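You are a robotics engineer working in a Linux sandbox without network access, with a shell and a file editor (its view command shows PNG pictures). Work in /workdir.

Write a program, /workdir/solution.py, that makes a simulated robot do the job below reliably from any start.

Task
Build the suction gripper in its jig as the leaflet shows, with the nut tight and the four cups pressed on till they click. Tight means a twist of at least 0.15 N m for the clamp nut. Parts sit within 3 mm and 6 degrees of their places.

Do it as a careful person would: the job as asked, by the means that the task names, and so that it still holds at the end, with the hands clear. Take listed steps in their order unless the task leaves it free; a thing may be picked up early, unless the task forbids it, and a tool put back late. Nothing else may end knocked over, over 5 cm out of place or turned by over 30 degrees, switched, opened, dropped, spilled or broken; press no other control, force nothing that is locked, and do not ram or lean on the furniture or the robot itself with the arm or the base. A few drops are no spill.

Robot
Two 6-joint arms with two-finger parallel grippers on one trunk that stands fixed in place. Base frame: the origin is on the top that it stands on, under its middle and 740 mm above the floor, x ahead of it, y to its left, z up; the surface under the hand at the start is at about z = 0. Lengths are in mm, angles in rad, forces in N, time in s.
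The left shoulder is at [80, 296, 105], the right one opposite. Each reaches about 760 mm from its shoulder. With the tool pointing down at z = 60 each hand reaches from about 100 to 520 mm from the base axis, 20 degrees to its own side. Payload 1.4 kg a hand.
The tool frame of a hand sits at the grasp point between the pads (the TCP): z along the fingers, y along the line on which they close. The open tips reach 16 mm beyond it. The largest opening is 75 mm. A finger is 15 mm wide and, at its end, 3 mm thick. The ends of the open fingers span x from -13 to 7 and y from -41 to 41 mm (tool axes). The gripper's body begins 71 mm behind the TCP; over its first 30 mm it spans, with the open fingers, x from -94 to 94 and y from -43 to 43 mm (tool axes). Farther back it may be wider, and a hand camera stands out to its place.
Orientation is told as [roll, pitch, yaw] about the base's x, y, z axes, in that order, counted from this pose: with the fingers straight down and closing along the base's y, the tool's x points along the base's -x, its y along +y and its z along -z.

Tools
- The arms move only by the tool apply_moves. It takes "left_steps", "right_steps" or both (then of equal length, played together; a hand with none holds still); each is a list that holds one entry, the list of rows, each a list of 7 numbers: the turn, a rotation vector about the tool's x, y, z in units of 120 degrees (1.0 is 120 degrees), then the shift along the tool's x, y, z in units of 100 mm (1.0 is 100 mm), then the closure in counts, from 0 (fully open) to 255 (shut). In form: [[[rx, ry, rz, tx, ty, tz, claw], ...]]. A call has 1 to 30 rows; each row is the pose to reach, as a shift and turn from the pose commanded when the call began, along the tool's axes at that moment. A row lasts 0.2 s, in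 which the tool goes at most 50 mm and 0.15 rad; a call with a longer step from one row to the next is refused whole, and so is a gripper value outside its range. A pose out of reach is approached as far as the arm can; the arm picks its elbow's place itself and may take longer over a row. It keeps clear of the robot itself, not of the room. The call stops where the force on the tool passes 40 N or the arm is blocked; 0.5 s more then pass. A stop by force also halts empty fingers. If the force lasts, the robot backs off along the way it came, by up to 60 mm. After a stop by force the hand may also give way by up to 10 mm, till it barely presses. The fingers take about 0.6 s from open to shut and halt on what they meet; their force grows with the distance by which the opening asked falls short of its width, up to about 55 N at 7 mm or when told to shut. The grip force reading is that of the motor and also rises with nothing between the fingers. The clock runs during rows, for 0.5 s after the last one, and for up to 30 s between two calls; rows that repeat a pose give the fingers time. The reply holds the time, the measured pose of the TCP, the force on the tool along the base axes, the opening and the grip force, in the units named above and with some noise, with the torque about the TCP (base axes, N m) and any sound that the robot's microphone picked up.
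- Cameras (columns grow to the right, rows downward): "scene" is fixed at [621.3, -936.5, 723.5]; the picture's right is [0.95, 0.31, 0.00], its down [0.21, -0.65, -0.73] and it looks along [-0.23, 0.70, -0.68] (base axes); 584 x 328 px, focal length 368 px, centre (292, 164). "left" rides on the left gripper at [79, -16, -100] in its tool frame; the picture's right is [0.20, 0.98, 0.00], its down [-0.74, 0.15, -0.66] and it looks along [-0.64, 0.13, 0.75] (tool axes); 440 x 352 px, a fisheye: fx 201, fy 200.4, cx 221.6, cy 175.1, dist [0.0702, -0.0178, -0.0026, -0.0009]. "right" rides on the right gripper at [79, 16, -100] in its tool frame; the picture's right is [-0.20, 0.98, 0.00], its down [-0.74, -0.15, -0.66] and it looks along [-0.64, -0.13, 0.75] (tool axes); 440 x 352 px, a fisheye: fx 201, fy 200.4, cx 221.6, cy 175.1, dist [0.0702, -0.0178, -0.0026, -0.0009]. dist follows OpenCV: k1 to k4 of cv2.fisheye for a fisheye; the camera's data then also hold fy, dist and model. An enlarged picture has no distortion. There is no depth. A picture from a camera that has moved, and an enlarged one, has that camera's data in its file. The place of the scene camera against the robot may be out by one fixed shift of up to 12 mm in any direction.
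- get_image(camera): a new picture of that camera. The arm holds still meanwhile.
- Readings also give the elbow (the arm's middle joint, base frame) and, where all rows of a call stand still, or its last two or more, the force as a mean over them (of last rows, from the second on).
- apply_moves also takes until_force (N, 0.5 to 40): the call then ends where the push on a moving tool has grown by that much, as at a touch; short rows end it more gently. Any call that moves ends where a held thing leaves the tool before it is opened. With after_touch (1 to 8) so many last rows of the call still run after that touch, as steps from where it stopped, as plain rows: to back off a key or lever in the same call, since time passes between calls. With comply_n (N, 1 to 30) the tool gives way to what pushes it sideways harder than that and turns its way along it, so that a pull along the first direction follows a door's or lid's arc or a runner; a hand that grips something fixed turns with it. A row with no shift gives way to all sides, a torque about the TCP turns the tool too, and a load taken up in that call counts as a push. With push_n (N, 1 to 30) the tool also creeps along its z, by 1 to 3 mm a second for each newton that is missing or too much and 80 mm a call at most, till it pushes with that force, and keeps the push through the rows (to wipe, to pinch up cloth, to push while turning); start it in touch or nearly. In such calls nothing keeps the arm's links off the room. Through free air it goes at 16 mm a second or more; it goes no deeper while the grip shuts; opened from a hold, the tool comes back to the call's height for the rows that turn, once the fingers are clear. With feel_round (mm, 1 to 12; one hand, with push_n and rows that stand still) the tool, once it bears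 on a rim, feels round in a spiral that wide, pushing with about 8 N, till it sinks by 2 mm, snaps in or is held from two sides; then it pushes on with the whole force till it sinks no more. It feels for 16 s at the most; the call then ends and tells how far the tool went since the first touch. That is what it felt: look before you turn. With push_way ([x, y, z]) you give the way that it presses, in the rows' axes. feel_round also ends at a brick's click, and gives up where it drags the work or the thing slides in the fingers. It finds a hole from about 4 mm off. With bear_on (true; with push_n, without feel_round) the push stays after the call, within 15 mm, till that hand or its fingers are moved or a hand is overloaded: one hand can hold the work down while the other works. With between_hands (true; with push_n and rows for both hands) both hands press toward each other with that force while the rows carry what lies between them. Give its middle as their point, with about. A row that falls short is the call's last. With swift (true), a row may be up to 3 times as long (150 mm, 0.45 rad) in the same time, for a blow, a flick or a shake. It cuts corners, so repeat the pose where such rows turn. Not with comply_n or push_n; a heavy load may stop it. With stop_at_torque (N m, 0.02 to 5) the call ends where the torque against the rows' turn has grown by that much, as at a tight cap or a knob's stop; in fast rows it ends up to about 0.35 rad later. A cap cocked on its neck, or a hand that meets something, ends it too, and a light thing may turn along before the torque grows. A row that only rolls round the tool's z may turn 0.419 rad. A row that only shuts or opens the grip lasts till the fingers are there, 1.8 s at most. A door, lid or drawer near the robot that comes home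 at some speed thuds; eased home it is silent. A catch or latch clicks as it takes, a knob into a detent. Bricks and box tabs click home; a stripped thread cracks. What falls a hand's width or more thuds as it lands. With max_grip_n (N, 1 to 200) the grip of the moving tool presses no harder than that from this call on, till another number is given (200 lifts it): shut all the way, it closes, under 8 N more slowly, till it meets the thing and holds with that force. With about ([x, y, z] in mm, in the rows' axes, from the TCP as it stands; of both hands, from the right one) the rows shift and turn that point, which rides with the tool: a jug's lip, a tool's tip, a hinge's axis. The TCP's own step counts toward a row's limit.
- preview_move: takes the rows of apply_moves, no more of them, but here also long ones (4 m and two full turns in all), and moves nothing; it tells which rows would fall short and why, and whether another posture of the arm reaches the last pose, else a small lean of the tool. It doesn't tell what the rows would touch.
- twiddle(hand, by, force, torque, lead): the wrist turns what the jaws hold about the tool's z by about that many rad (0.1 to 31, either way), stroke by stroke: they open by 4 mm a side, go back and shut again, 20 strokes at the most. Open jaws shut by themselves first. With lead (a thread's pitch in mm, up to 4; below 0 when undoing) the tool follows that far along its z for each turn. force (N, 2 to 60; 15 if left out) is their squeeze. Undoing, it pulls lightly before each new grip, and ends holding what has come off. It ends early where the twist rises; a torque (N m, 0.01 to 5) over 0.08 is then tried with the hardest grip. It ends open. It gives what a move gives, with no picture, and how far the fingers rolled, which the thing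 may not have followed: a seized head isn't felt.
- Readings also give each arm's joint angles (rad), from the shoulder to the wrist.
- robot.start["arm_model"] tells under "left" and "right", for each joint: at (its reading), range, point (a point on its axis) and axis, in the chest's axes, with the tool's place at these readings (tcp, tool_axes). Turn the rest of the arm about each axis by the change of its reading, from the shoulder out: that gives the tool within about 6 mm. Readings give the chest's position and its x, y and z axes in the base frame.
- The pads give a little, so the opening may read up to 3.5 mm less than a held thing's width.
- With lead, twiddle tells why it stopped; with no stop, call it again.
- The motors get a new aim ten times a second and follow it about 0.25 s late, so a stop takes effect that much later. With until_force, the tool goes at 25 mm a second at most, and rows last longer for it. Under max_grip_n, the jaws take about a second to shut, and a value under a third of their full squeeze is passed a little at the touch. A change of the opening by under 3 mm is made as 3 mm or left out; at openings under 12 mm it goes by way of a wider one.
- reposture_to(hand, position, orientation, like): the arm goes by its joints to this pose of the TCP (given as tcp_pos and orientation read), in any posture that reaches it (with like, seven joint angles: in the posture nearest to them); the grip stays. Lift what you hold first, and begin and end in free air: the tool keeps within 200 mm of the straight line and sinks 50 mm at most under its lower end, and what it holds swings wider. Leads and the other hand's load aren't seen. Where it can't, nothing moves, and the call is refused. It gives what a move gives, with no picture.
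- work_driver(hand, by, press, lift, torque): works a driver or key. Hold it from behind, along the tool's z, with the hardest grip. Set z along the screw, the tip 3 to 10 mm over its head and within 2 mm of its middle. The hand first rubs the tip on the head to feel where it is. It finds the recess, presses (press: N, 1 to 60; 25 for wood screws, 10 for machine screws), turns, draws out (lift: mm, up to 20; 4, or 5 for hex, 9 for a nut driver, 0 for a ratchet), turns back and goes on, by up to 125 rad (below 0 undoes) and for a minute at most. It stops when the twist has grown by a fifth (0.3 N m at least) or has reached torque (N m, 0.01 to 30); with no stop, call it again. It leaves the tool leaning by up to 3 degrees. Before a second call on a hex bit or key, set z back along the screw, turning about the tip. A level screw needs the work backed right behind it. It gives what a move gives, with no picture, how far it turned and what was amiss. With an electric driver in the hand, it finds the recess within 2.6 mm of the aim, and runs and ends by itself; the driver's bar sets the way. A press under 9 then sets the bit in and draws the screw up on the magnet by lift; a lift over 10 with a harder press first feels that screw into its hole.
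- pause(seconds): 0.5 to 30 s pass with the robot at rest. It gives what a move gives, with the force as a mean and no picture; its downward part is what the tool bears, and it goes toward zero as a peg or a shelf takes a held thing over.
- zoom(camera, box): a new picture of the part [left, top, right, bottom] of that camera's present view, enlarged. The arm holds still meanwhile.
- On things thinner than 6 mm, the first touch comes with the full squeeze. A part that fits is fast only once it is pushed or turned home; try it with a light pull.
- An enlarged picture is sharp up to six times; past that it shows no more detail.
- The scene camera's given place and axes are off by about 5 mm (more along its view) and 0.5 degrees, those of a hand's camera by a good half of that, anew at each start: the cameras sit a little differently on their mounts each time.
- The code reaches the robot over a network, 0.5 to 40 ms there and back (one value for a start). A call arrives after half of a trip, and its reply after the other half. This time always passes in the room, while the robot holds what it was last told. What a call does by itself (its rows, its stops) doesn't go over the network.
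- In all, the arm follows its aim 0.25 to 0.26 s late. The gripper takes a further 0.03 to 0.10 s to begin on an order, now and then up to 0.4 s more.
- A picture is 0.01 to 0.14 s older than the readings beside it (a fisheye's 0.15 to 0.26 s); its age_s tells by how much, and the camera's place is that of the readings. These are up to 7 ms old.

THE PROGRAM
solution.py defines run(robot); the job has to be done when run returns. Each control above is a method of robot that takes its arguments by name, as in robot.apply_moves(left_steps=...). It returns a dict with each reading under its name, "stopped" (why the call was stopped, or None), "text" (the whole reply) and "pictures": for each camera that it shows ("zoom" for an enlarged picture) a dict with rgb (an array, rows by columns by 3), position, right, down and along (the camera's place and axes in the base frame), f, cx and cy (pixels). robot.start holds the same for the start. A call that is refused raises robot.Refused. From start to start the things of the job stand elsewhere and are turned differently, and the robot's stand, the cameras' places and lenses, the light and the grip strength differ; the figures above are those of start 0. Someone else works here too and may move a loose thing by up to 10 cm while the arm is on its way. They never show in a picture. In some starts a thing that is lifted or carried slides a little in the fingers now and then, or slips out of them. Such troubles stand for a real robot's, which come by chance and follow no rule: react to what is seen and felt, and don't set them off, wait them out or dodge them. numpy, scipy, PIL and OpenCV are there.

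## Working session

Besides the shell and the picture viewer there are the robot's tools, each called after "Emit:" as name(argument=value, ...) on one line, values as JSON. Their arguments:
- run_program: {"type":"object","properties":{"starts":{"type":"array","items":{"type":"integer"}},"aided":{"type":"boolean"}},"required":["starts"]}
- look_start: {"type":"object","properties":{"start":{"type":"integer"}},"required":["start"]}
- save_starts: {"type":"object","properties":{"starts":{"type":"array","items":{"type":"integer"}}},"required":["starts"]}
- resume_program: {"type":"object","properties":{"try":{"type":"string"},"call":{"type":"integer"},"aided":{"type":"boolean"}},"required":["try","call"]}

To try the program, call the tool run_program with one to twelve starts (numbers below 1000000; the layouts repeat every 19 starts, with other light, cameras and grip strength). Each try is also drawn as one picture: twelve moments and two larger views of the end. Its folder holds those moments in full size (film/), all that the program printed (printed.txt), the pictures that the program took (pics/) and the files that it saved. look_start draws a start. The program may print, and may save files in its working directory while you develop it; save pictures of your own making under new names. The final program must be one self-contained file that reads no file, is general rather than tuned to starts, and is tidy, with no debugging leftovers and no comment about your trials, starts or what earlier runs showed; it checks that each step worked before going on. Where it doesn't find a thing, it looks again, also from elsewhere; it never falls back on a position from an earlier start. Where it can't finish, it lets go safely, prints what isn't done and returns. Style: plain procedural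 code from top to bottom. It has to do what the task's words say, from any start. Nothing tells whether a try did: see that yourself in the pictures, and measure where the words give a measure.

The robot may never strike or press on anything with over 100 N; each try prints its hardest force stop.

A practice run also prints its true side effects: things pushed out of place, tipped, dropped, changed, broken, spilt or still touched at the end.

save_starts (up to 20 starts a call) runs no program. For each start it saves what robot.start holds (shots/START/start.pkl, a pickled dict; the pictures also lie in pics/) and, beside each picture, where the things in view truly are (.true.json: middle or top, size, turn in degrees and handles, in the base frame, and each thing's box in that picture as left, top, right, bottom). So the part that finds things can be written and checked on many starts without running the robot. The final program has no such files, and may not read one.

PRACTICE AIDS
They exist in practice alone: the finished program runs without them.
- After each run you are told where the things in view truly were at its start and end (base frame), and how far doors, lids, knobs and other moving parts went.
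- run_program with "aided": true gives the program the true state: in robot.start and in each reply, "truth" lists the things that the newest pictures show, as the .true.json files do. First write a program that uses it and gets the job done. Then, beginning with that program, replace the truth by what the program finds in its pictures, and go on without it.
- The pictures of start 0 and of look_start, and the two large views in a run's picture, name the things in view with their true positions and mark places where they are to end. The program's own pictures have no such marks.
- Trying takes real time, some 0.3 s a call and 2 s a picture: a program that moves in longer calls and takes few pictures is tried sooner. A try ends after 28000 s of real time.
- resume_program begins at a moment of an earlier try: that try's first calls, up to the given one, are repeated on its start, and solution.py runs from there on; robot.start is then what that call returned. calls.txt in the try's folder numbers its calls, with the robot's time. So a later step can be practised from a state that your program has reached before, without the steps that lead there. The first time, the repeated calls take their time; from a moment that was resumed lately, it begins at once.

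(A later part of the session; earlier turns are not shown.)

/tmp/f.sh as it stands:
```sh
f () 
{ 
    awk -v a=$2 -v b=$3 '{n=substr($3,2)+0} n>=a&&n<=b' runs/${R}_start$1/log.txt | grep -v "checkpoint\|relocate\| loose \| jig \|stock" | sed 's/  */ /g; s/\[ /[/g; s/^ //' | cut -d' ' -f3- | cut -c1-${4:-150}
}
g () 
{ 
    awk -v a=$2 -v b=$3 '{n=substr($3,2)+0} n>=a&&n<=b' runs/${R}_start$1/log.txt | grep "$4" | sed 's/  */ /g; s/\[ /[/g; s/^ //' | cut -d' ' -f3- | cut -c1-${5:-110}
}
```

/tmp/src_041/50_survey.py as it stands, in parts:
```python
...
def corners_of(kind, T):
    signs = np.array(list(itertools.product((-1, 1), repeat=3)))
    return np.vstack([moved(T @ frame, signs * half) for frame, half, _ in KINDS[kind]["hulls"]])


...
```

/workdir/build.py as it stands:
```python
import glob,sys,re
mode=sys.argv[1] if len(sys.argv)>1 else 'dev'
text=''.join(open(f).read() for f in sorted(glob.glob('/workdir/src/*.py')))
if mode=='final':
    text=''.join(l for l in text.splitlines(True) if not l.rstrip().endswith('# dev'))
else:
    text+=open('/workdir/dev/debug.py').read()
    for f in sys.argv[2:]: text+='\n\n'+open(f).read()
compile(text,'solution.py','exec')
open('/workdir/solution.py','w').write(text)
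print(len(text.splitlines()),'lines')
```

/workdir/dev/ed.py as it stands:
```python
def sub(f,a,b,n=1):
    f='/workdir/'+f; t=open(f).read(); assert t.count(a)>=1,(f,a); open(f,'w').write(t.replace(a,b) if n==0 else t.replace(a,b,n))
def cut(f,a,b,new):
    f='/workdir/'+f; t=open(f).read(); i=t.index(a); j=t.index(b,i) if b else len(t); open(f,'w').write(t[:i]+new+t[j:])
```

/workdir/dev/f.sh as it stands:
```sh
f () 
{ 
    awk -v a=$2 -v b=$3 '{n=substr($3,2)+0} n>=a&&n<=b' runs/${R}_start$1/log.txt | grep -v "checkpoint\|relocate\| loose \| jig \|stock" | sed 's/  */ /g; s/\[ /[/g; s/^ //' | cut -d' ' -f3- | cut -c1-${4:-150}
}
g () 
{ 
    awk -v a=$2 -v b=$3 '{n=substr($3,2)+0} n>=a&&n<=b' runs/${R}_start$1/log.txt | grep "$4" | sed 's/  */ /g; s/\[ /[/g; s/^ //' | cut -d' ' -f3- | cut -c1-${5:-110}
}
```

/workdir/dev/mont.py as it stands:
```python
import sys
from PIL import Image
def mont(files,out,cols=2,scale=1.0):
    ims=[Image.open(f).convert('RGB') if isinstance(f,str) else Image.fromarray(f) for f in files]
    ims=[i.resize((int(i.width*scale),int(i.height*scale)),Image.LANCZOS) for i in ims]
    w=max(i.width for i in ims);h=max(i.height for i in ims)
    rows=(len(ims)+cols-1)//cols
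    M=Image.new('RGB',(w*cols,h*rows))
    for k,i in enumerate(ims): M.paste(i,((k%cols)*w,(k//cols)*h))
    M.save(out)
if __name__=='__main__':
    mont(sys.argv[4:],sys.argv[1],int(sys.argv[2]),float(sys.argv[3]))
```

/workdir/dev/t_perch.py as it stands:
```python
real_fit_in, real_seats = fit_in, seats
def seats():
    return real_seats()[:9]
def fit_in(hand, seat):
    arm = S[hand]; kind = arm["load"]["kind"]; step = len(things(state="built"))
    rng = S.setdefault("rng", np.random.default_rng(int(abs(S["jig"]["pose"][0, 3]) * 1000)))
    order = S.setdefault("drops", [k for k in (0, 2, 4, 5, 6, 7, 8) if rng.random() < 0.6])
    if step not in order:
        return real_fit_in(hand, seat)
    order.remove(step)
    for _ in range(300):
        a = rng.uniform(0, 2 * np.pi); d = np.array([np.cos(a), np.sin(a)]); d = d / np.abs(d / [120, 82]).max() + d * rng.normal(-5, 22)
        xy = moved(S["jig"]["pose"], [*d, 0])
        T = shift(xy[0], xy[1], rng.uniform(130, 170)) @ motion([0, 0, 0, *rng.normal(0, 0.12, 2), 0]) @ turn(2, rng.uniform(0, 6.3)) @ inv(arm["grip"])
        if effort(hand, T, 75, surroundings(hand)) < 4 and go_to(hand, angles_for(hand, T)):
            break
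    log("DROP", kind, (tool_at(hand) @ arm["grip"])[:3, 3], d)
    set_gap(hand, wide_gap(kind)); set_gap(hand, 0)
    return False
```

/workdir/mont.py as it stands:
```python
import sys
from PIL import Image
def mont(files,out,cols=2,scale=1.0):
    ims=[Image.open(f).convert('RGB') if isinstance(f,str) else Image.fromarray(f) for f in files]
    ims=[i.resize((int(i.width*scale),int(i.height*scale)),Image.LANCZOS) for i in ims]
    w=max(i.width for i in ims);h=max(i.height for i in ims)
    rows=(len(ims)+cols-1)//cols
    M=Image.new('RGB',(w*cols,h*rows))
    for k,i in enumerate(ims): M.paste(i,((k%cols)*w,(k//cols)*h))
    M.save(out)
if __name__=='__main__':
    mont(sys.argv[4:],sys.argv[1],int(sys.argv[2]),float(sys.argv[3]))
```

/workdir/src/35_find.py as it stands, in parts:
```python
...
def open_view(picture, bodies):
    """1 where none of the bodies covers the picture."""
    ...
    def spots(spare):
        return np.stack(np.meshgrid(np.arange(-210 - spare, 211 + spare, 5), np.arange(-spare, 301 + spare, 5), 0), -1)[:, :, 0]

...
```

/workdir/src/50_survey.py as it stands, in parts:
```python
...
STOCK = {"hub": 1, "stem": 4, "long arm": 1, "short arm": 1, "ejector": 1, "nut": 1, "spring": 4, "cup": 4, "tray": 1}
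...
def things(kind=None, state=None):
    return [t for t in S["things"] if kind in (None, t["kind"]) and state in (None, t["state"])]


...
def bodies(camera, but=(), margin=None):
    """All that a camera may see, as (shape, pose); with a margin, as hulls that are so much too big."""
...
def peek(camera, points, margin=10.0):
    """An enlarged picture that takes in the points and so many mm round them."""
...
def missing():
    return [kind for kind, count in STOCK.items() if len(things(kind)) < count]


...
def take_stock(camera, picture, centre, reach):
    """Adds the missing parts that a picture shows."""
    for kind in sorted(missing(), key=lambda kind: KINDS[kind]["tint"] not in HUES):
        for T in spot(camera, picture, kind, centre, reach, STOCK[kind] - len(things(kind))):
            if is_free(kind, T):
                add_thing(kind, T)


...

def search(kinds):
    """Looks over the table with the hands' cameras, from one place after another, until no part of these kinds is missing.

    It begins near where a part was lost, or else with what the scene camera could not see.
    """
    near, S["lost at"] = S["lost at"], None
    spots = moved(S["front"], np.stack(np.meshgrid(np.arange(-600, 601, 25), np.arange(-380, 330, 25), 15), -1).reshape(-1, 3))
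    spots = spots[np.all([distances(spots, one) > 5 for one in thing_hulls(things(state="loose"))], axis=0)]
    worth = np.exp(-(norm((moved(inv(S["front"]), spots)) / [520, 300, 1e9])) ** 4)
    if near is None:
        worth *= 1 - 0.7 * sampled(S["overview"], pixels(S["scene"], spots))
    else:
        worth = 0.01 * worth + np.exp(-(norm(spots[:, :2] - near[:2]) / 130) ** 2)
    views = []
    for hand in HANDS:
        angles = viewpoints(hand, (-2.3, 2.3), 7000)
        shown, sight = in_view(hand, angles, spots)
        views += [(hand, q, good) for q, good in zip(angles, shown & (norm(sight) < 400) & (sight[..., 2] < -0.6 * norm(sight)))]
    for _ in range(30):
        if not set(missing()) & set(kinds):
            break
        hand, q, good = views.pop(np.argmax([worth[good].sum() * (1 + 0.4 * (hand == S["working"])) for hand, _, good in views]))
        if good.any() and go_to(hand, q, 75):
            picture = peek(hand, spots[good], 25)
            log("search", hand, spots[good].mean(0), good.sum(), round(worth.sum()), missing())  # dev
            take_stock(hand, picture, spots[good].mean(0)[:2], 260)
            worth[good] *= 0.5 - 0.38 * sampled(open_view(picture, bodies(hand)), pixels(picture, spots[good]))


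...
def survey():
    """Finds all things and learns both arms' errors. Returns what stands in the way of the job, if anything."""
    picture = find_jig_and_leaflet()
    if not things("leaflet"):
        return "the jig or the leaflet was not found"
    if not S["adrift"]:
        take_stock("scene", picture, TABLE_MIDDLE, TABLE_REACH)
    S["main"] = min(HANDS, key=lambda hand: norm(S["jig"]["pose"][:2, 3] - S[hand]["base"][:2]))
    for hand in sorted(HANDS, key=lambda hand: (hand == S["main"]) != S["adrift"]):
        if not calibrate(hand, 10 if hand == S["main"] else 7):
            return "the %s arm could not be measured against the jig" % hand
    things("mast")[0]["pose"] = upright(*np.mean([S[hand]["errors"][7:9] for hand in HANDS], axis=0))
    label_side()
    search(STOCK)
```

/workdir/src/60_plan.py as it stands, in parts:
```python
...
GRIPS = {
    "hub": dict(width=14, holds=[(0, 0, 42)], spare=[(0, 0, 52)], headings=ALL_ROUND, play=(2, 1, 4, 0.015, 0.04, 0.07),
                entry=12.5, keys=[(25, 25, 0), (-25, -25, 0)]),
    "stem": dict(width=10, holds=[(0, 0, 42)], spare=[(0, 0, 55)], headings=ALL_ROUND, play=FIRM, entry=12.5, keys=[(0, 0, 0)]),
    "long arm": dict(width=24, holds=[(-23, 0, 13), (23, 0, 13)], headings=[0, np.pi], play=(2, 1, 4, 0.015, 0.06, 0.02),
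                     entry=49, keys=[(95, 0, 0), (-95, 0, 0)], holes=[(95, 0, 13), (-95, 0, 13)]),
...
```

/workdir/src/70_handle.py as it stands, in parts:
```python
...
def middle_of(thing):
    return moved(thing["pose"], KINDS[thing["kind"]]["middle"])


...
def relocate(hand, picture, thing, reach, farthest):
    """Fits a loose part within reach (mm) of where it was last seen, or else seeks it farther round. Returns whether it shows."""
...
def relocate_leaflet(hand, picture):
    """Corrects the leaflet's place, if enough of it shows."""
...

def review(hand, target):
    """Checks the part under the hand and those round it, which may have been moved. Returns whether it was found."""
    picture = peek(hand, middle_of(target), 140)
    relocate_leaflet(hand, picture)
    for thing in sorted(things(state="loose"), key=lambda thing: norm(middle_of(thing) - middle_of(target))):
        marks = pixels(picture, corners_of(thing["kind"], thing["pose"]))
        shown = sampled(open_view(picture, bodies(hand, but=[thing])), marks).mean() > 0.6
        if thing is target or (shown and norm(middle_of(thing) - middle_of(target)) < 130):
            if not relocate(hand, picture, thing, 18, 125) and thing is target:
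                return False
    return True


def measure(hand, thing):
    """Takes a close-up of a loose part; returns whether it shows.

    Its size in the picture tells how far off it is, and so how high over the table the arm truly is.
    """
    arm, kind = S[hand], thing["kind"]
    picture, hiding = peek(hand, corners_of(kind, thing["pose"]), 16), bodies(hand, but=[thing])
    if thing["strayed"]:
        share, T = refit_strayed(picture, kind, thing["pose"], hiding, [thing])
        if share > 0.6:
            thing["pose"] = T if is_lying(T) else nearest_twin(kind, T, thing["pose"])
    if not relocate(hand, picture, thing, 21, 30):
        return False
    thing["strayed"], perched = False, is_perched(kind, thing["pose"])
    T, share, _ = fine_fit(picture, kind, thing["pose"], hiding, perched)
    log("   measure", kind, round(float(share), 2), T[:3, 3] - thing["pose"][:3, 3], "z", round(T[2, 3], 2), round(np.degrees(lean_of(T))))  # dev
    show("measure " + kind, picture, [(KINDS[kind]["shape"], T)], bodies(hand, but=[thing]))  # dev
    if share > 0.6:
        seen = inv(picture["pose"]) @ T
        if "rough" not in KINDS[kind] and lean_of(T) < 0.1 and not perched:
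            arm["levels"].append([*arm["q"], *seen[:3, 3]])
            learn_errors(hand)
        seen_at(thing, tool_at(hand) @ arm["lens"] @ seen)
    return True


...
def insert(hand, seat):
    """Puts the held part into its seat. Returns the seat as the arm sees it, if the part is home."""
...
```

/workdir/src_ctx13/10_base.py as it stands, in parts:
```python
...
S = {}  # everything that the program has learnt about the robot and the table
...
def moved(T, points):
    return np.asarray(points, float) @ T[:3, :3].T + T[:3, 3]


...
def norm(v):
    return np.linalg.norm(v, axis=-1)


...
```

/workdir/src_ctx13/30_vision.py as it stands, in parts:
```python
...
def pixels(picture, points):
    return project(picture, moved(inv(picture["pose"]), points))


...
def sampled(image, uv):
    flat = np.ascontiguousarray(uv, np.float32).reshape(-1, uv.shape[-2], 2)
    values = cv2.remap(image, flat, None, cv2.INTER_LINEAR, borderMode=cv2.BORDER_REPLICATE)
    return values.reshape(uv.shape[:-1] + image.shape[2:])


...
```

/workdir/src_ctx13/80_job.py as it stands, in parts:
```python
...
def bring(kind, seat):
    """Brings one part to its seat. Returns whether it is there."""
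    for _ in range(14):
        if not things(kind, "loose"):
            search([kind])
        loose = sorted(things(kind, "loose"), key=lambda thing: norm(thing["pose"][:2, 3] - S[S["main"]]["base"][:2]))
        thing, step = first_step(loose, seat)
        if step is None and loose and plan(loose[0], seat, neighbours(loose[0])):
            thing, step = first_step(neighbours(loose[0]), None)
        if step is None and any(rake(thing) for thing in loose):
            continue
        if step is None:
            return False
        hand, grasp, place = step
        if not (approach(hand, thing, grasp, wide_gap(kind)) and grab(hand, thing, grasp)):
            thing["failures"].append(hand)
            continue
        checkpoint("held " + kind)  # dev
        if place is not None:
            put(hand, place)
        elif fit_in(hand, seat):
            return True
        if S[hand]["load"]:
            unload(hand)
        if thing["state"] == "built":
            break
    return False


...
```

View /workdir/runs/050_start258/film.png

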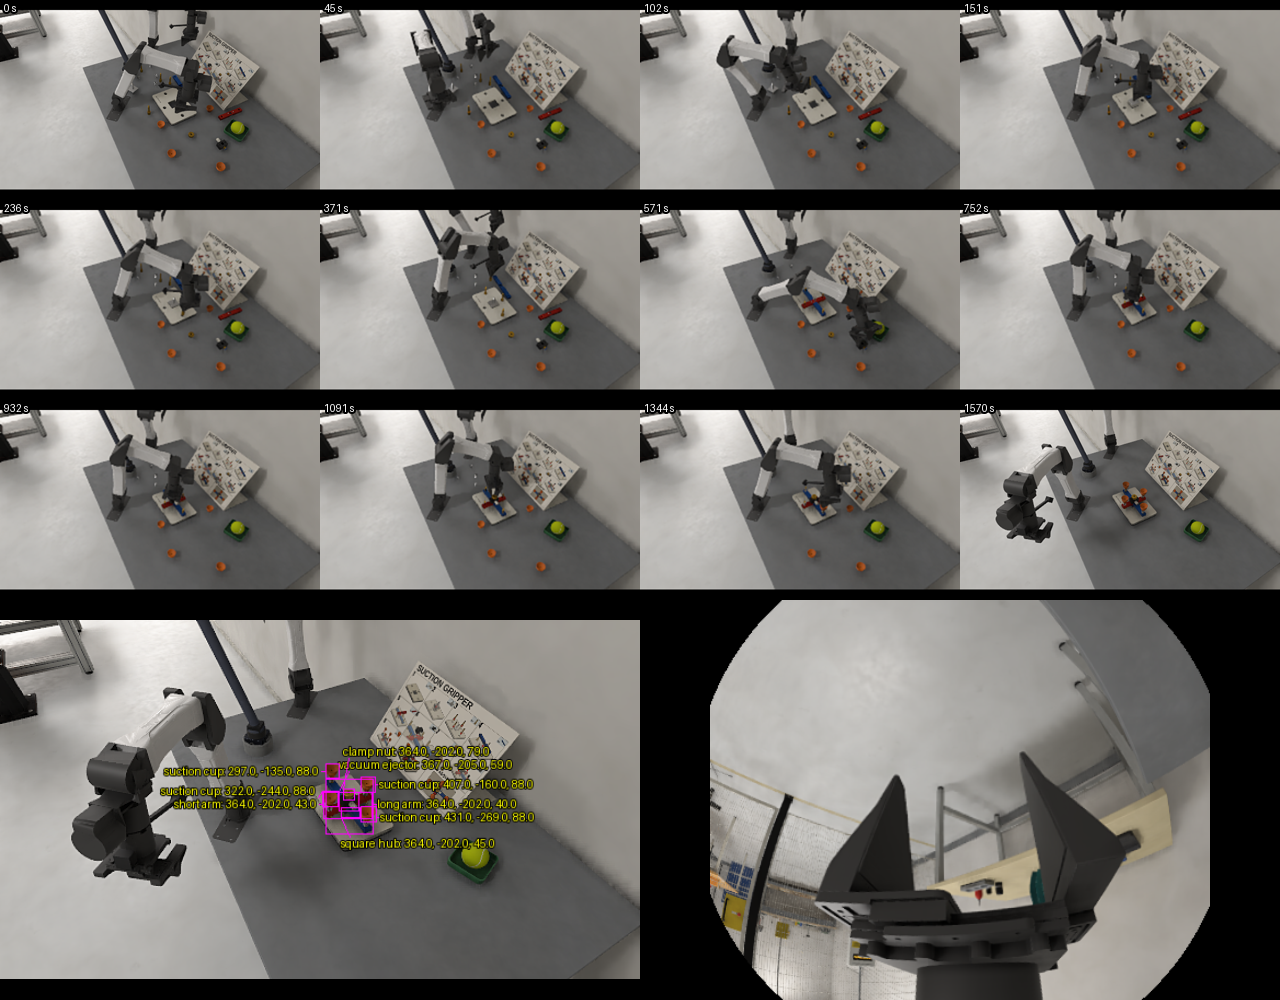

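```bash
cd /workdir && source dev/f.sh; R=050; f 255 455 500 170 | head -40; echo; f 258 355 385 140 | head -30
```

```text
#455 in hand 0.82 [-0.06 -0.06 -0.04 -0.05 -0.22 -0.01] 820
#455 miss 0.5
#455 hover [0.52 0.51 38.83 2.12 -18.29 2.87] [0.6 -0.5 0.5]
#456 sunk [0.02 -0.38 27.54 -6.89 11.89 0.82] [1.1 0. 1.2]
#457 down [1.18 0.23 -2.01 -0.78 -2.45 2.12] [3. 0.1 3. ]
#461 inspect spring 0.81 [0.19 0.4 0.32 -2.62 1.98 -0.41]
#461 plan spring [16.71 84.53] right cost 5.1 tilt 0 to None
#465 measure spring 0.8 [0.21 0.01 -0.16] z -0.16 0
#468 measure spring 0.57 [0.06 -0.04 -0.1 ] z -0.1 0
#468 second [-0.4 1.67 0.16 0. ]
#470 settle [0.6] [2.49 0.02 0.59 2.28 7.78 4.51]
#471 HEARD right hand out of reach, approached as far as the arm can: row 1 (row 1: the arm would meet the robot's body; short by 4.0 mm and 0.017 rad)
#471 RESYNC None [0.12 -6.68 -0.16 -0.44 -0.21 0.1 ]
#473 HEARD right hand out of reach, approached as far as the arm can: row 2 (row 2: the arm would meet the robot's body; short by 6.0 mm and 0.017 rad)
#473 RESYNC None [-1.12 -13.89 0.62 -0.46 -1.7 -1.01]
#475 HEARD right hand out of reach, approached as far as the arm can: row 2 (row 2: the arm would meet the robot's body; short by 5.0 mm and 0.017 rad)
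#475 RESYNC None [-1.09 -20.46 -0.37 0.3 -1.61 -1. ]
#477 closed 14.5 [-0.16 0.83 2.59 0.1 4.29 -1.31] [-0.17 -0. 2.69 -0. 4.33 -1.31]
#480 SLID spring 0.61 0.8 [-0.14 -0.19 -1.23 -0.38 -2.15 0.01]
#480 in hand 0.8 [-0.14 -0.19 -1.23 -0.38 -2.15 0.01] 822
#480 miss 2.75
#483 settle [0.9, 0.4] [3.9 2.75 0.7 4.02 11.13 7.8 ]
#484 in hand 0.73 [-0.07 -0.01 -0.05 -0.02 -0.02 -0. ] 902
#484 miss 1.38
#485 settle [0.1] [3.51 0.95 -0.13 5.07 9.88 7.03]
#486 in hand 0.75 [-0.1 -0.02 -0.06 -0.02 -0.13 0. ] 912
#486 miss 0.1
#486 hover [0.2 0.16 38.92 18.31 -16.32 -0.58] [1.6 0.3 0.8]
#487 sunk [-0.85 -0.96 28.24 -13.23 11.54 -2.36] [-1.8 -1. -0.3]
#488 down [0.79 0.99 -2.57 4.49 -2.89 -2.48] [-1.6 -0.8 0. ]
#492 inspect spring 0.93 [0.25 0.36 -0.8 1.55 -1.57 -0.65]
#492 plan spring [433.84 -48.29] right cost 2.0 tilt 12 to None
#495 measure spring 0.77 [0.33 -0.29 -0.15] z -0.15 0
#498 measure spring 0.84 [0.13 -0.29 -0.4 ] z -0.4 0
#498 second [0.4 -0.39 -0.26 0. ]
#500 settle [0.6] [2.98 4.52 -2.86 5.92 7.88 3.29]

#355 HEARD stopped in row 5 (right hand): the held thing left the tool; the commanded pose is now the measured one
#356 UNLOAD ejector 0.0
#357 FORGET ejector [337.81 23.08 176.22]
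#360 search right [300.87 -7.49 15. ] 104 77 ['ejector']
#360 marks [[281.0, 87.0, 30.0], [335.0, -165.0, 30.0]]
#361 rests ejector [(0.85, 0), (0.85, 0)]
#361 close-up ejector 0.85 [278.89 95.85] 0
#361 add ejector [278.89 95.85 0. ] -91.83959695035001
#361 plan ejector [278.89 95.85] right cost 3.0 tilt 12 to None
#364 rests ejector [(0.92, 0), (0.92, 0)]
#364 measure ejector 0.92 [-0.04 -0.01 0.06] z 0.26 0
#367 measure ejector 0.92 [-0.04 0.04 -0.03] z -0.26 0
#367 second [-0.26 0.68 -0.45 0. ]
#371 settle [1.9, 1.4] [2.67 -0.1 5.86 -5.32 7.61 -5.33]
#375 closed 47.5 [-2.37 0.24 -2.63 5.03 -6.13 -7.54] [-2.17 0. -2.57 0. -6.17 -0. ]
#378 SLID ejector 0.3 0.86 [0.5 -0.14 -2.3 0.72 -48.31 2.73]
#378 in hand 0.86 [0.5 -0.14 -2.3 0.72 -48.31 2.73] 598
#378 miss 3.16
#384 settle [2.2, 1.3, 1.5, 1.1, 0.8] [0.66 6.16 -6.3 -3.27 11.15 -5.84]
#385 in hand 0.89 [-0.01 -0.01 0.02 -0.2 -0.67 0.38] 596
#385 miss 1.29
```

```bash
cd /workdir && time python3 dev/t_perchfit.py | cut -c1-130
```

```text
229 #88 hub err 14 share 0.91 n 244 lean 0 px 2.2 5s | best 0.47 0.91 244 [ 285. -135.   45.] 0 0 23
229 #89 hub err 14 share 0.86 n 234 lean 1 px 3.1 5s | best 0.52 0.86 234 [ 285. -135.   45.] 1 0 23
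229 #93 hub err 14 share 0.86 n 214 lean 1 px 2.6 5s | best 0.54 0.86 214 [ 284. -135.   44.] 1 -2 22
229 #101 hub err 13 share 0.85 n 211 lean 1 px 2.7 5s | best 0.41 0.85 211 [ 283. -136.   44.] 1 -1 22
229 #111 hub err 14 share 1.00 n 45 lean 2 px 2.4 5s | best 0.52 1.0 45 [ 284. -136.   44.] 2 -1 22
241 #101 hub err 17 share 0.68 n 144 lean 0 px 2.6 6s | best 0.35 0.68 144 [ 337. -235.   43.] 0 -2 21
241 #108 hub err 18 share 0.64 n 151 lean 0 px 2.5 5s | best 0.43 0.64 151 [ 336. -234.   45.] 0 0 23
241 #111 hub err 18 share 0.45 n 91 lean 30 px 2.6 5s | best 0.32 0.44 94 [ 345. -240.   47.] 14 -2 19
241 #115 hub err 18 share 0.84 n 213 lean 1 px 3.4 5s | best 0.52 0.84 213 [ 335. -234.   43.] 1 -2 21
241 #116 hub err 18 share 0.86 n 221 lean 1 px 2.6 5s | best 0.48 0.86 221 [ 335. -234.   43.] 1 -2 21
236 #97 hub err 65 share 0.29 n 65 lean 18 px 3.5 5s | best 0.27 0.29 65 [274. -44.  92.] 18 0 61
236 #98 hub err 46 share 0.40 n 46 lean 104 px 2.7 5s | best 0.27 0.4 46 [254. -36.  40.] 104 -3 11
236 #102 hub err 62 share 0.29 n 79 lean 15 px 3.0 6s | best 0.3 0.29 79 [277. -53.  90.] 15 -1 60
236 #103 hub err 65 share 0.35 n 93 lean 14 px 2.3 6s | best 0.27 0.35 93 [282. -61.  94.] 14 2 67
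236 #110 hub err 8 share 0.38 n 61 lean 116 px 2.0 6s | best 0.25 0.39 107 [286. -54.  46.] 24 -15 12
227 #433 ejector err 7 share 0.97 n 163 lean 0 px 3.0 6s | best 0.47 0.97 163 [ 299. -214.   36.] 0 -1 22
227 #437 ejector err 6 share 0.90 n 161 lean 0 px 3.1 7s | best 0.45 0.9 161 [ 298. -213.   35.] 0 -2 21
227 #448 ejector err 6 share 0.98 n 108 lean 0 px 2.9 6s | best 0.37 0.98 108 [ 299. -213.   35.] 0 -2 21
227 #475 ejector err 6 share 0.93 n 122 lean 0 px 2.9 6s | best 0.4 0.93 122 [ 298. -213.   36.] 0 -1 22
227 #492 ejector err 8 share 0.86 n 102 lean 0 px 2.9 6s | best 0.37 0.86 102 [ 301. -215.   36.] 0 -1 21
230 #287 short arm err 12 share 0.58 n 149 lean 12 px 2.0 5s | best 0.49 0.58 149 [ 247. -221.   28.] 12 -1 1
230 #288 short arm err 13 share 0.59 n 150 lean 12 px 1.7 5s | best 0.43 0.59 150 [ 247. -221.   27.] 12 -2 0
230 #291 short arm err 7 share 0.57 n 150 lean 21 px 2.5 6s | best 0.47 0.57 150 [ 244. -226.   31.] 21 5 -2
230 #292 short arm err 8 share 0.60 n 143 lean 12 px 1.3 5s | best 0.45 0.6 143 [ 245. -225.   25.] 12 -2 -2
230 #296 short arm err 17 share 0.49 n 100 lean 10 px 1.6 5s | best 0.39 0.61 156 [ 239. -230.   36.] 19 11 2
233 #104 hub err 30 share 0.52 n 93 lean 85 px 1.8 5s | best 0.46 0.56 92 [484. -36.  30.] 82 10 -2
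233 #111 hub err 45 share 0.43 n 116 lean 19 px 2.5 5s | best 0.39 0.43 116 [514. -35.  37.] 19 -3 5
233 #112 hub err 49 share 0.51 n 98 lean 135 px 2.0 5s | best 0.41 0.51 98 [510. -30.  55.] 135 5 19
233 #120 hub err 52 share 0.43 n 102 lean 17 px 2.4 5s | best 0.38 0.43 105 [517. -26.  42.] 1 -8 19
233 #143 hub err 48 share 0.42 n 121 lean 18 px 3.3 5s | best 0.41 0.42 121 [514. -33.  48.] 18 -3 16
real	1m27.794s
user	2m47.124s
sys	0m1.115s
```

View /tmp/m.png

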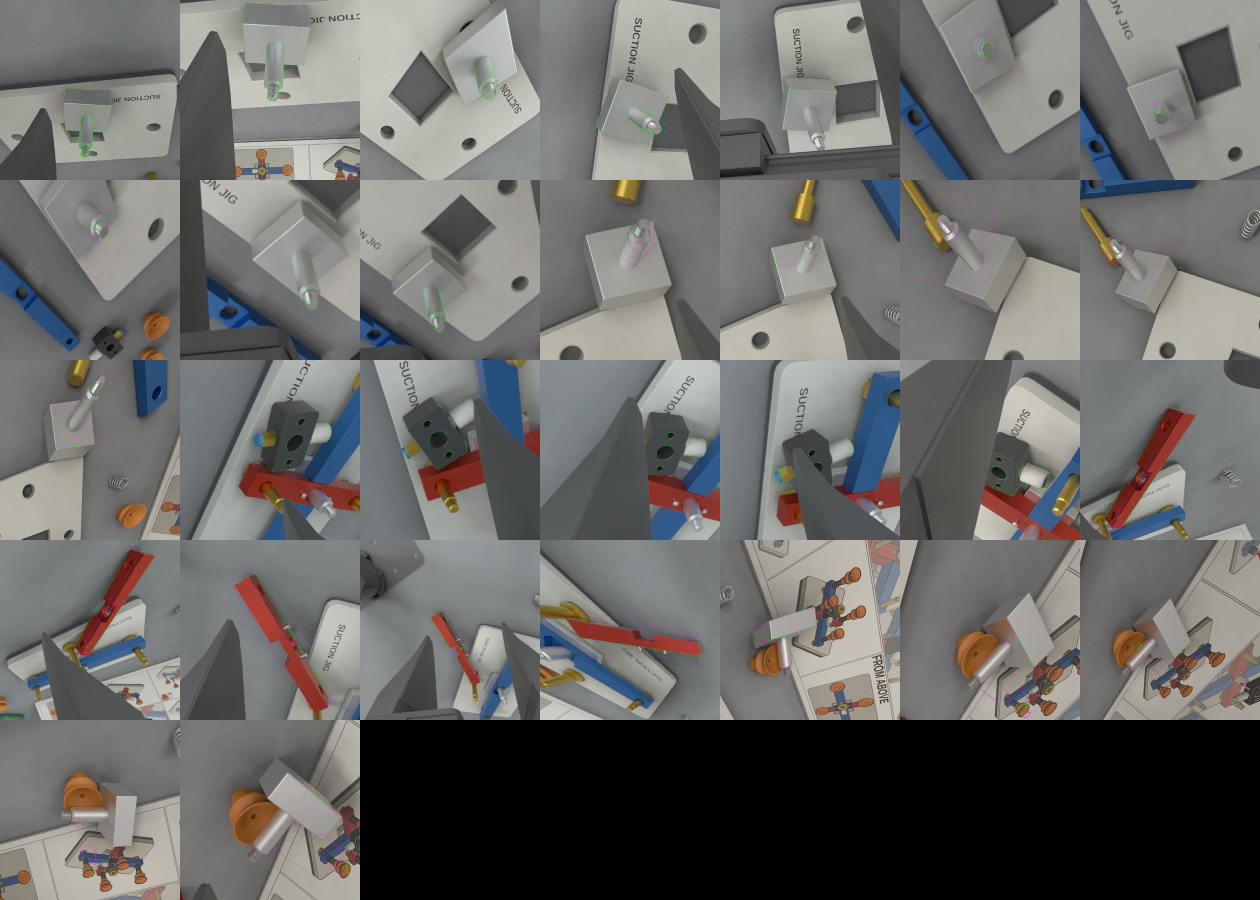

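```bash
cd /workdir && R=049; awk '{n=substr($3,2)+0} n>=182&&n<=250' runs/049_start226/log.txt | grep -v "checkpoint\|perch " | sed 's/  */ /g; s/\[ /[/g; s/^ //' | cut -d' ' -f3- | cut -c1-125 | (head -32; echo ...; tail -12)
```

```text
#182 HEARD heard: thud
#183 UNLOAD stem 0.0
#184 FORGET stem [234.41 -136.05 242.1 ]
#185 plan stem [184.31 72.5 ] right cost 0.5 tilt 12 to None
#188 relocate stem 0.87 0.9 [2.36 -2.61 0.29] -0.0 198
#188 relocate stem 0.82 0.88 [2.6 3.58 -0.94] -0.0 198
#188 relocate spring 0.42 0.93 [1.04 4. -0. ] 0.55 198
#188 relocate spring 0.38 0.54 [4.85 3.72 0. ] 0.0 198
#189 relocate stem 0.88 0.87 [-0.21 -0.75 0.79] -0.0 806
#189 measure stem 0.89 [-0.35 -0.44 0.9 ] z 0.79 0
#192 settle [0.6] [2.29 6.18 -1.29 -0.46 7.35 5.13]
#195 closed 8.8 [-0.45 -0.01 0.04 2.62 1.1 0.09] [-0.35 -0. 0.21 -0.07 1.29 -0.34]
#199 loose 0.82 [-0.46 -0.23 0.46 3.83 -4.54 -1.69]
#199 in hand 0.78 [-0.03 -0.14 0.06 0.09 0.03 -0.04] 574
#199 jig 0.91 40 [-0.17 -0.54 -0.18 0.08 0.11 -1.08] [0.32 0.11 0.38]
#199 miss 7.12
#203 settle [0.6, 0.6, 0.5] [3.17 1.81 -0.64 -0.24 5.06 5.7 ]
#204 loose 0.76 [-0.45 -0.3 0.44 6.04 -1.26 -1.55]
#204 in hand 0.73 [-0.08 -0.15 0.08 0.15 1.21 -0.03] 606
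#204 jig 0.9 37 [-0.34 -0.11 -0.02 -0.29 0.08 -0.17] [0.35 0.12 0.37]
#204 miss 0.94
#207 settle [1.0, 0.7, 0.6] [3.88 4.26 -4.82 0.9 6.12 5.77]
#208 loose 0.77 [-0.49 -0.28 0.46 4.95 -2.43 -1.77]
#208 in hand 0.71 [-0.07 -0.16 0.07 0.07 0.72 -0.04] 606
#208 jig 0.88 36 [-0.56 -0.1 -0.01 -0.36 0.19 1.09] [0.35 0.12 0.37]
#208 miss 0.4
#208 hover [0.35 0.94 17.93 20.97 -6.63 -0.11] [-0.8 0.3 0.2]
#209 sunk [-0.07 -0.43 10.28 0.17 -2.41 -0.46] [1.2 0.2 1.5]
#210 wiggled [1.04 0.47 6.05 -4.18 -3.19 -1.03] [-1.6 0. 0.4]
#211 down [0.39 1.07 -1.53 3.11 -2.97 -0.28] [2.3 -0.6 1.5]
#215 jig 0.9 192 [0.21 -0.09 -0.57 -2.05 -1.99 0.53] [0.27 0.07 0.3 ]
#215 inspect stem 0.89 [0.15 0.26 -0.57 -2.82 0.57 -0.05]
...
```

```bash
cd /workdir && awk '{n=substr($3,2)+0} n>=163&&n<=226' runs/049_start227/log.txt | grep -v "checkpoint\|perch " | sed 's/  */ /g; s/\[ /[/g; s/^ //' | cut -d' ' -f3- | cut -c1-125 | (head -24; echo ...; tail -10); cat dev/lib.py
```

```text
#163 HEARD heard: thud
#164 UNLOAD stem 0.0
#165 FORGET stem [276.53 -103.48 235.52]
#166 plan stem [221.09 179.96] right cost 0.7 tilt 24 to None
#169 relocate stem 0.87 0.89 [-1.51 -1.19 0.19] -0.0 188
#169 relocate spring 0.47 1.0 [-1.13 0.37 0. ] 1.45 188
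#169 relocate long arm 0.9 0.94 [-0.02 -1.52 0.17] -0.023 188
#170 relocate stem 0.9 0.72 [-0.46 -1.3 0.96] -0.0 692
#170 measure stem 0.9 [-0.53 -0.42 0.64] z 1.55 0
#173 settle [0.7] [3.34 3.01 -0.44 0.32 4.76 3.04]
#176 closed 8.7 [-1.8 0.98 -2.14 0.83 -5.16 -1.78] [-1.71 -0. -2.08 -0.55 -4.97 -1.24]
#179 loose 0.82 [-0.09 -0.08 -0.03 0.8 -3.94 -1.37]
#179 in hand 0.82 [0.02 -0.07 -0.08 0.32 -1.3 -0.08] 524
#179 jig 1.0 45 [0.33 -0.85 -0.05 -0.65 0.07 -0.86] [0.39 0.12 0.37]
#179 miss 9.83
#183 settle [1.0, 1.3, 0.2] [2.21 -1.45 0.42 -5.44 3.68 1.65]
#184 loose 0.82 [0.56 -0.21 -0.45 2.87 8.04 -1.59]
#184 in hand 0.81 [-0.04 -0.08 -0.11 0.36 0.01 -0.06] 562
#184 jig 0.95 40 [-0.05 0.52 -0.27 -1.58 1.3 2.67] [0.46 0.14 0.38]
#184 miss 1.5
#185 settle [0.5] [3.22 -1.65 2.43 -6.06 5.7 2.87]
#186 loose 0.8 [0.51 -0.22 -0.42 2.62 7.81 -2.06]
#186 in hand 0.79 [-0.06 -0.09 -0.1 0.24 0.13 -0.07] 552
#186 jig 0.95 39 [0.25 0.4 -0.19 -1.39 1.12 2.61] [0.45 0.14 0.37]
...
import glob,pickle,json,sys,os,time
for _f in sorted(glob.glob('/workdir/src/*.py')): exec(compile(open(_f).read(),_f,'exec'))
def log(*a): print(*a)
def show(*a): pass
def data(*a): pass
def milli(T): return vector(T) * [1, 1, 1, 1000, 1000, 1000]
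from PIL import Image
sys.path.insert(0,'/workdir/dev')
from mont import mont
np.set_printoptions(precision=2,suppress=True,linewidth=200)
for _h,_y in (('left',300),('right',-300)): S.setdefault(_h,{})['base']=np.array([60,_y,105.])
def loadpic(f):
    p=json.load(open(f[:-4]+'.json')); p['rgb']=np.array(Image.open(f).convert('RGB')); return prepared(p)
def gam(im): return (255*(im/255.)**0.65).astype(np.uint8)
def overlay(p,bodies,others=(),k=2):
    im=cv2.resize(gam(p['rgb']),None,fx=k,fy=k,interpolation=cv2.INTER_CUBIC)
    for i,(sh,T) in enumerate(bodies):
        pts,n,ch=outline(p,sh,T,list(others)+[b for j,b in enumerate(bodies) if j!=i],2000,True)
        if not len(pts): continue
        uv=pixels(p,moved(T,pts)); off,st=matches(p,uv,n,None,2.5)
        for u,o,s in zip(uv,off,st):
            cv2.circle(im,tuple((((u+.5)*k-.5)*16).round().astype(int)),20,(0,255,0) if abs(o)<1.2 and s>1.8 else (255,0,255),-1,cv2.LINE_AA,4)
    return im
def readT(r,h):
    T=np.eye(4); T[:3,:3]=Rotation.from_euler('xyz',r[h+'_orientation']).as_matrix()
    return shift(r[h+'_tcp_pos'])@T@DOWN
def cost(views,reach=3):
    tot=0;n=0
    for p,sh,T,others in views:
        pts,nr,ch=outline(p,sh,T,others,2000)
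        if not len(pts): continue
        off,st=matches(p,pixels(p,moved(T,pts)),nr,ch,reach)
        tot+=np.sum(np.where(st>1.5,1-np.exp(-(off/(reach/2.5))**2),1)); n+=len(pts)
    return tot/n
def descend(f,x,steps,rounds=6,shrink=.6):
    x=np.array(x,float); steps=np.array(steps,float)*np.ones(len(x)); best=f(x)
    for r in range(rounds):
        for i in range(len(x)):
            if not steps[i]: continue
            for s in (1,-1):
                moved_=False
                while True:
                    y=x.copy(); y[i]+=s*steps[i]; c=f(y)
                    if c<best: best,x,moved_=c,y,True
                    else: break
                if moved_: break
        steps*=shrink
    return x,best
def rawpic(f):
    p=json.load(open(f[:-4]+'.json')); p['rgb']=np.array(Image.open(f).convert('RGB')); return p
class Replay:
    """gives back the pictures of a run from call n on"""
    def __init__(m,run,n): m.files=[f for f in sorted(glob.glob(f'/workdir/runs/{run}/pics/*.png')) if int(os.path.basename(f).split('_')[0])>=n]
    def get_image(m,camera): return dict(pictures={camera:rawpic(m.files.pop(0))})
    def zoom(m,**k): return dict(pictures=dict(zoom=rawpic(m.files.pop(0))))
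def state(run,n=None):
    f=sorted(glob.glob(f'/workdir/runs/{run}/state_*.pkl'))[-1] if n is None else f'/workdir/runs/{run}/state_{n:04d}.pkl'
    S.clear(); S.update(pickle.load(open(f,'rb')))
def moment(run,call,hand=None):
    """S as it was when that call's picture was taken, and the picture"""
    n,light=pickle.load(open(f'/workdir/runs/{run}/meta_{call:04d}.pkl','rb')); S.clear(); S.update(light)
    f=[f for f in sorted(glob.glob(f'/workdir/runs/{run}/pics/*.png'),key=lambda f:int(os.path.basename(f).split('_')[0])) if not os.path.basename(f).startswith('000')][n-1]
    p=prepared(rawpic(f)); hand=hand or S['working']
    if hand!='scene': p['pose']=tool_at(hand)@S[hand]['lens']
    return p
def records(run,kind=None):
    f=open(f'/workdir/runs/{run}/data.pkl','rb'); R=[]
    try:
        while True: R.append(pickle.load(f))
    except EOFError: return [r for r in R if kind in (None,r[1])]
from scipy.spatial import cKDTree
def pts_of(sh): E=np.vstack([s['edges'] for s in sh]); return E[:,:3]-E[:,12:]*[0,0,1]
def fit_dims(make,x0,sd,views,reaches=(6,5,4,3,3,2.5)):
    """views: [picture, T, hiding, spread]; refines T in place, returns params"""
    x=np.array(x0,float); sd=np.ones(len(x))*sd; x0=x.copy()
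    for reach in reaches:
        sh=make(*x); E=pts_of(sh); tree=cKDTree(E)
        dE=[]
        for i in range(len(x)):
            y=x.copy(); y[i]+=1e-5; dE.append((pts_of(make(*y))-E)/1e-5)
        H=np.diag(1/sd**2); g=(x-x0)/sd**2; tot=[]
        for v in views:
            p,T,hid,spread=v
            T=v[1]=fit_pose([p],sh,T,spread,hid,(),finish=(reach,))[0]
            pts,n,_=outline(p,sh,T,hid,faint=True); uv=pixels(p,moved(T,pts)); off,st=matches(p,uv,n,None,reach); idx=tree.query(pts)[1]
            Jx=np.array([np.sum((pixels(p,moved(T,pts+0.01*d[idx]))-uv)*n,1)/0.01 for d in dE])
            Jp=np.array([np.sum((pixels(p,moved(T@motion(e),pts))-uv)*n,1)/e.sum() for e in np.diag([.01]*3+[1e-4]*3)])
            w=np.clip((st-1)/3,0,1)/(1+(off/(0.35*reach))**2)**2
            A=np.linalg.inv((Jp*w)@Jp.T+np.diag(1/np.square(spread))); B=(Jx*w)@Jp.T
            H+=(Jx*w)@Jx.T-B@A@B.T; g+=(Jx*w)@-off-B@A@((Jp*w)@-off); tot.append(((abs(off)<1.2)&(st>1.8)).mean())
        x=x-np.linalg.solve(H,g)
    print('dims',x.round(2).tolist(),'+-',np.sqrt(np.diag(np.linalg.inv(H))).round(2).tolist(),'share',np.round(tot,2))
    return x
def loose_view(run,call):
    p=moment(run,call); hand=S['working']; axis=rays_through(p,np.array(p['size'])/2.)
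    th=min(things(state='loose'),key=lambda t:-unit(middle_of(t)-p['pose'][:3,3])@axis); kind=th['kind']
    hiding=bodies(hand,but=[th])
    T=on_table(settle_on_table(p,kind,slide(p,open_view(p,hiding),kind,th['pose'],15)[1],hiding,3,1)[0]); px=scale_at(p,T[:3,3])
    T=fit_pose([p],KINDS[kind]['shape'],T,[4,4,4,.004,.004,.05],hiding,(1.5*px,),shift(moved(T,KINDS[kind]['middle'])),finish=np.geomspace(1.2*px,2.5,4))[0]
    return kind,[p,T,hiding,[3,3,3,.002,.002,.02]]
def held_view(run,call):
    p=moment(run,call); hand=S['working']; arm=S[hand]; tool=tool_at(hand); kind=arm['load']['kind']; hiding=bodies(hand,but=[arm['load']])
    T=fit_pose([p],KINDS[kind]['shape'],tool@arm['grip'],[5,1,5,.015,.04,.02],hiding,(),tool@shift(PAD),finish=(12,8,5,3,2.5))[0]
    return kind,[p,T,hiding,[3,3,3,.02,.02,.02]]
def calls(run,pat): return [int(l.split('#')[1].split()[0]) for l in open(f'/workdir/runs/{run}/log.txt') if re.search(pat,l)]
def sheet(ims,cols=3,size=440):
    ims=[cv2.resize(i,(size,size),interpolation=cv2.INTER_AREA) for i in ims]; ims+=[ims[0]*0]*(-len(ims)%cols)
    cv2.imwrite('/tmp/m.png',np.vstack([np.hstack(ims[i:i+cols]) for i in range(0,len(ims),cols)])[...,::-1])
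```

```bash
cd /workdir && cat > /tmp/e.py <<'EOF'
import sys; sys.path.insert(0,'/workdir/dev'); from ed import *
cut('src/70_handle.py','def review(hand, target):','def measure(hand, thing):','''def recheck(hand, picture, centre, reach, but=None):
    """Corrects the poses of the loose parts round a spot, as far as a picture shows them."""
    for thing in things(state="loose"):
        if thing is not but and norm(middle_of(thing)[:2] - centre[:2]) < reach:
            marks = pixels(picture, corners_of(thing["kind"], thing["pose"]))
            if sampled(open_view(picture, bodies(hand, but=[thing])), marks).mean() > 0.6:
                relocate(hand, picture, thing, 18, 125)


def review(hand, target):
    """Checks the part under the hand and those round it, which may have been moved. Returns whether it was found."""
    centre = middle_of(target)
    picture = peek(hand, centre, 140)
    relocate_leaflet(hand, picture)
    found = relocate(hand, picture, target, 18, 125)
    recheck(hand, picture, centre, 130, target)
    return found


''')
sub('src/50_survey.py','''            take_stock(hand, picture, spots[good].mean(0)[:2], 260)
''','''            if near is not None:  # a part that fell may have struck others
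                recheck(hand, picture, near, 160)
            take_stock(hand, picture, spots[good].mean(0)[:2], 260)
''')
sub('src/80_job.py','''        if not things(kind, "loose"):
            search([kind])
        loose = sorted(things(kind, "loose"), key=lambda thing: norm(thing["pose"][:2, 3] - S[S["main"]]["base"][:2]))
''','''        if S["lost at"] is not None or not things(kind, "loose"):
            search()
        loose = sorted(things(kind, "loose"), key=lambda thing: (not thing["strayed"], norm(middle_of(thing) - S[S["main"]]["base"])))
''')
sub('src/50_survey.py','def search(kinds):','def search():')
sub('src/50_survey.py','until no part of these kinds is missing.','until no part is missing.')
sub('src/50_survey.py','        if not set(missing()) & set(kinds):','        if not missing():')
sub('src/50_survey.py','    search(STOCK)','    search()')
EOF
cat dev/ed.py; python3 /tmp/e.py; grep -n "search(" src/* dev/*.py; grep -n -A3 "def review\|def measure" src/70_handle.py | head -20; grep -h "add tray\|'tray'\]" runs/04[68]_*/log.txt runs/050_*/log.txt | awk '{print $4,$5}' | sort | uniq -c | sort -rn | head -4; for d in runs/04[68]_* runs/050_*; do grep -c " search " $d/log.txt; done | tr '\n' ' '
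```

```text
def sub(f,a,b,n=1):
    f='/workdir/'+f; t=open(f).read(); assert t.count(a)>=1,(f,a); open(f,'w').write(t.replace(a,b) if n==0 else t.replace(a,b,n))
def cut(f,a,b,new):
    f='/workdir/'+f; t=open(f).read(); i=t.index(a); j=t.index(b,i) if b else len(t); open(f,'w').write(t[:i]+new+t[j:])
src/40_arm.py:272:        if reply["stopped"] or re.search("short|out of reach", S["heard"][before:]) or np.abs(arm["q"] - arm["aim"]).max() > 0.07:
src/50_survey.py:421:def search():
src/50_survey.py:505:    search()
src/75_fasten.py:63:        if re.search("snap|click", S["heard"][since:]):
src/80_job.py:64:            search()
dev/lib.py:105:def calls(run,pat): return [int(l.split('#')[1].split()[0]) for l in open(f'/workdir/runs/{run}/log.txt') if re.search(pat,l)]
dev/t_drop.py:37:            search([kind])
dev/t_mem.py:23:stage('search',lambda:search(['hub']))
dev/t_perchfit.py:9:            m=re.search(r'#(\d+) +close-up '+kind,l)
dev/t_push.py:25:        search([kind])
dev/t_push.py:39:            set_gap(hand, 75); set_gap(hand, 0); unload(hand); search([kind])
dev/t_push.py:45:            search([kind])
dev/t_springs.py:16:            m=re.search(r'#(\d+) search (\w+) \[(.*?)\]',l)
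57:def review(hand, target):
58-    """Checks the part under the hand and those round it, which may have been moved. Returns whether it was found."""
59-    centre = middle_of(target)
60-    picture = peek(hand, centre, 140)
--
67:def measure(hand, thing):
68-    """Takes a close-up of a loose part; returns whether it shows.
69-
70-    Its size in the picture tells how far off it is, and so how high over the table the arm truly is.
     30 add tray
     18 search right
      4 search left
3 7 7 15 1 34 0 40 5 37 3 0 5 8 0 22 19 76 6 6 25 9 21 11 5 7 5 6 0 2 6 2 
```

```bash
cd /workdir && cat > /tmp/e.py <<'EOF'
import sys; sys.path.insert(0,'/workdir/dev'); from ed import *
sub('src/50_survey.py','def search():','def search(kinds):')
sub('src/50_survey.py','until no part is missing.','until no part of these kinds is missing.')
sub('src/50_survey.py','        if not missing():','        if not set(missing()) & set(kinds):')
sub('src/50_survey.py','    search()','    search(STOCK)')
sub('src/80_job.py','            search()','            search(GRIPS)')
EOF
python3 /tmp/e.py; for d in runs/04[68]_* runs/050_*; do n=$(grep -c " search " $d/log.txt); if [ $n -gt 14 ] || ! grep -q "add tray" $d/log.txt; then echo "$d $n tray:$(grep -c 'add tray' $d/log.txt) $(grep ' search ' $d/log.txt | sed 's/.*\] [0-9]* [0-9]* //' | uniq -c | tr -s ' ' | tr '\n' ';' | cut -c1-150)"; fi; done
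```

```text
runs/046_start229 15 tray:1  1 ['spring', 'cup']; 14 ['spring'];
runs/046_start231 34 tray:1  1 ['spring', 'cup']; 33 ['spring'];
runs/046_start232 0 tray:0 
runs/046_start235 40 tray:1  1 ['stem', 'spring', 'cup']; 1 ['stem', 'spring']; 4 ['spring']; 34 ['short arm'];
runs/046_start237 37 tray:1  1 ['hub', 'stem', 'long arm', 'short arm', 'ejector', 'nut', 'spring', 'cup', 'tray']; 1 ['hub', 'stem', 'long arm', 'short arm', 'ejector', 'spring'
runs/046_start263 0 tray:0 
runs/048_start243 22 tray:1  1 ['stem', 'nut', 'cup']; 21 ['stem'];
runs/048_start244 19 tray:1  1 ['hub', 'stem', 'long arm', 'short arm', 'ejector', 'nut', 'spring', 'cup', 'tray']; 1 ['hub', 'stem', 'long arm', 'ejector', 'spring']; 1 ['hub', 
runs/048_start245 76 tray:1  2 ['spring', 'tray']; 74 ['spring'];
runs/048_start248 25 tray:1  1 ['stem', 'ejector', 'spring', 'cup', 'tray']; 2 ['stem', 'spring']; 22 ['spring'];
runs/048_start250 21 tray:1  1 ['hub', 'stem', 'ejector', 'nut', 'spring', 'cup']; 1 ['hub', 'stem', 'ejector', 'spring', 'cup']; 1 ['ejector', 'spring', 'cup']; 18 ['spring'];
```

```bash
cd /workdir && grep " search \|add stem\|stock .* stem\|close-up stem" runs/048_start243/log.txt | sed 's/  */ /g; s/\[ /[/g; s/^ //' | cut -d' ' -f3- | cut -c1-130 | grep -v "stem \[\]" | head -44
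```

```text
#16 stock scene stem [(0.91, 0.84, 198, 560, 0), (0.9, 0.85, 208, 742, 0), (0.86, 0.86, 293, 629, 0)]
#16 add stem [198.39 559.81 0. ] -4.5231971873137104e-05
#16 add stem [208.24 742.23 0. ] -7.960339568754275e-05
#16 add stem [292.82 629.47 0. ] -1.7651881127107693e-05
#70 search left [202.74 -70.05 15. ] 107 297 ['stem', 'nut', 'cup']
#74 search right [112.36 197.62 15. ] 80 233 ['stem']
#76 search right [325.84 -13.39 15. ] 127 197 ['stem']
#79 search left [276.29 529.41 15. ] 129 177 ['stem']
#81 search left [56.24 425.94 15. ] 77 151 ['stem']
#83 search left [431.79 223.47 15. ] 80 125 ['stem']
#86 search left [85.74 -185.2 15. ] 109 110 ['stem']
#88 search left [456.32 515.99 15. ] 114 96 ['stem']
#91 search left [222.05 -225.56 15. ] 100 83 ['stem']
#93 search left [171.55 113.56 15. ] 72 75 ['stem']
#96 search left [170.44 715.3 15. ] 118 66 ['stem']
#98 search left [184.03 474.09 15. ] 85 59 ['stem']
#98 stock left stem [(0.53, 0.87, 143, 360, 0)]
#99 close-up stem 0.54 [143.16 360.37] 0
#101 search left [366.2 -175.48 15. ] 114 52 ['stem']
#103 search left [82.65 23.74 15. ] 94 46 ['stem']
#105 search left [433.83 145.97 15. ] 88 41 ['stem']
#107 search left [-19.02 343.4 15. ] 56 37 ['stem']
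#111 search right [60.49 203.27 15. ] 55 33 ['stem']
#114 search right [380.53 -226.97 15. ] 122 29 ['stem']
#117 search left [403.36 576.82 15. ] 108 27 ['stem']
#119 search left [93.5 -238.79 15. ] 88 24 ['stem']
#121 search left [464.76 -1.15 15. ] 87 22 ['stem']
#124 search left [4.33 525.01 15. ] 99 21 ['stem']
#124 stock left stem [(0.86, 0.84, 146, 365, 0)]
#124 add stem [146.15 365.32 0. ] -1.755126706894982e-05
```

```bash
cd /workdir && sed -i 's/search(\[kind\])/search([kind])/' dev/t_drop.py && python3 build.py dev dev/t_perch.py
```

```text
2519 lines
```

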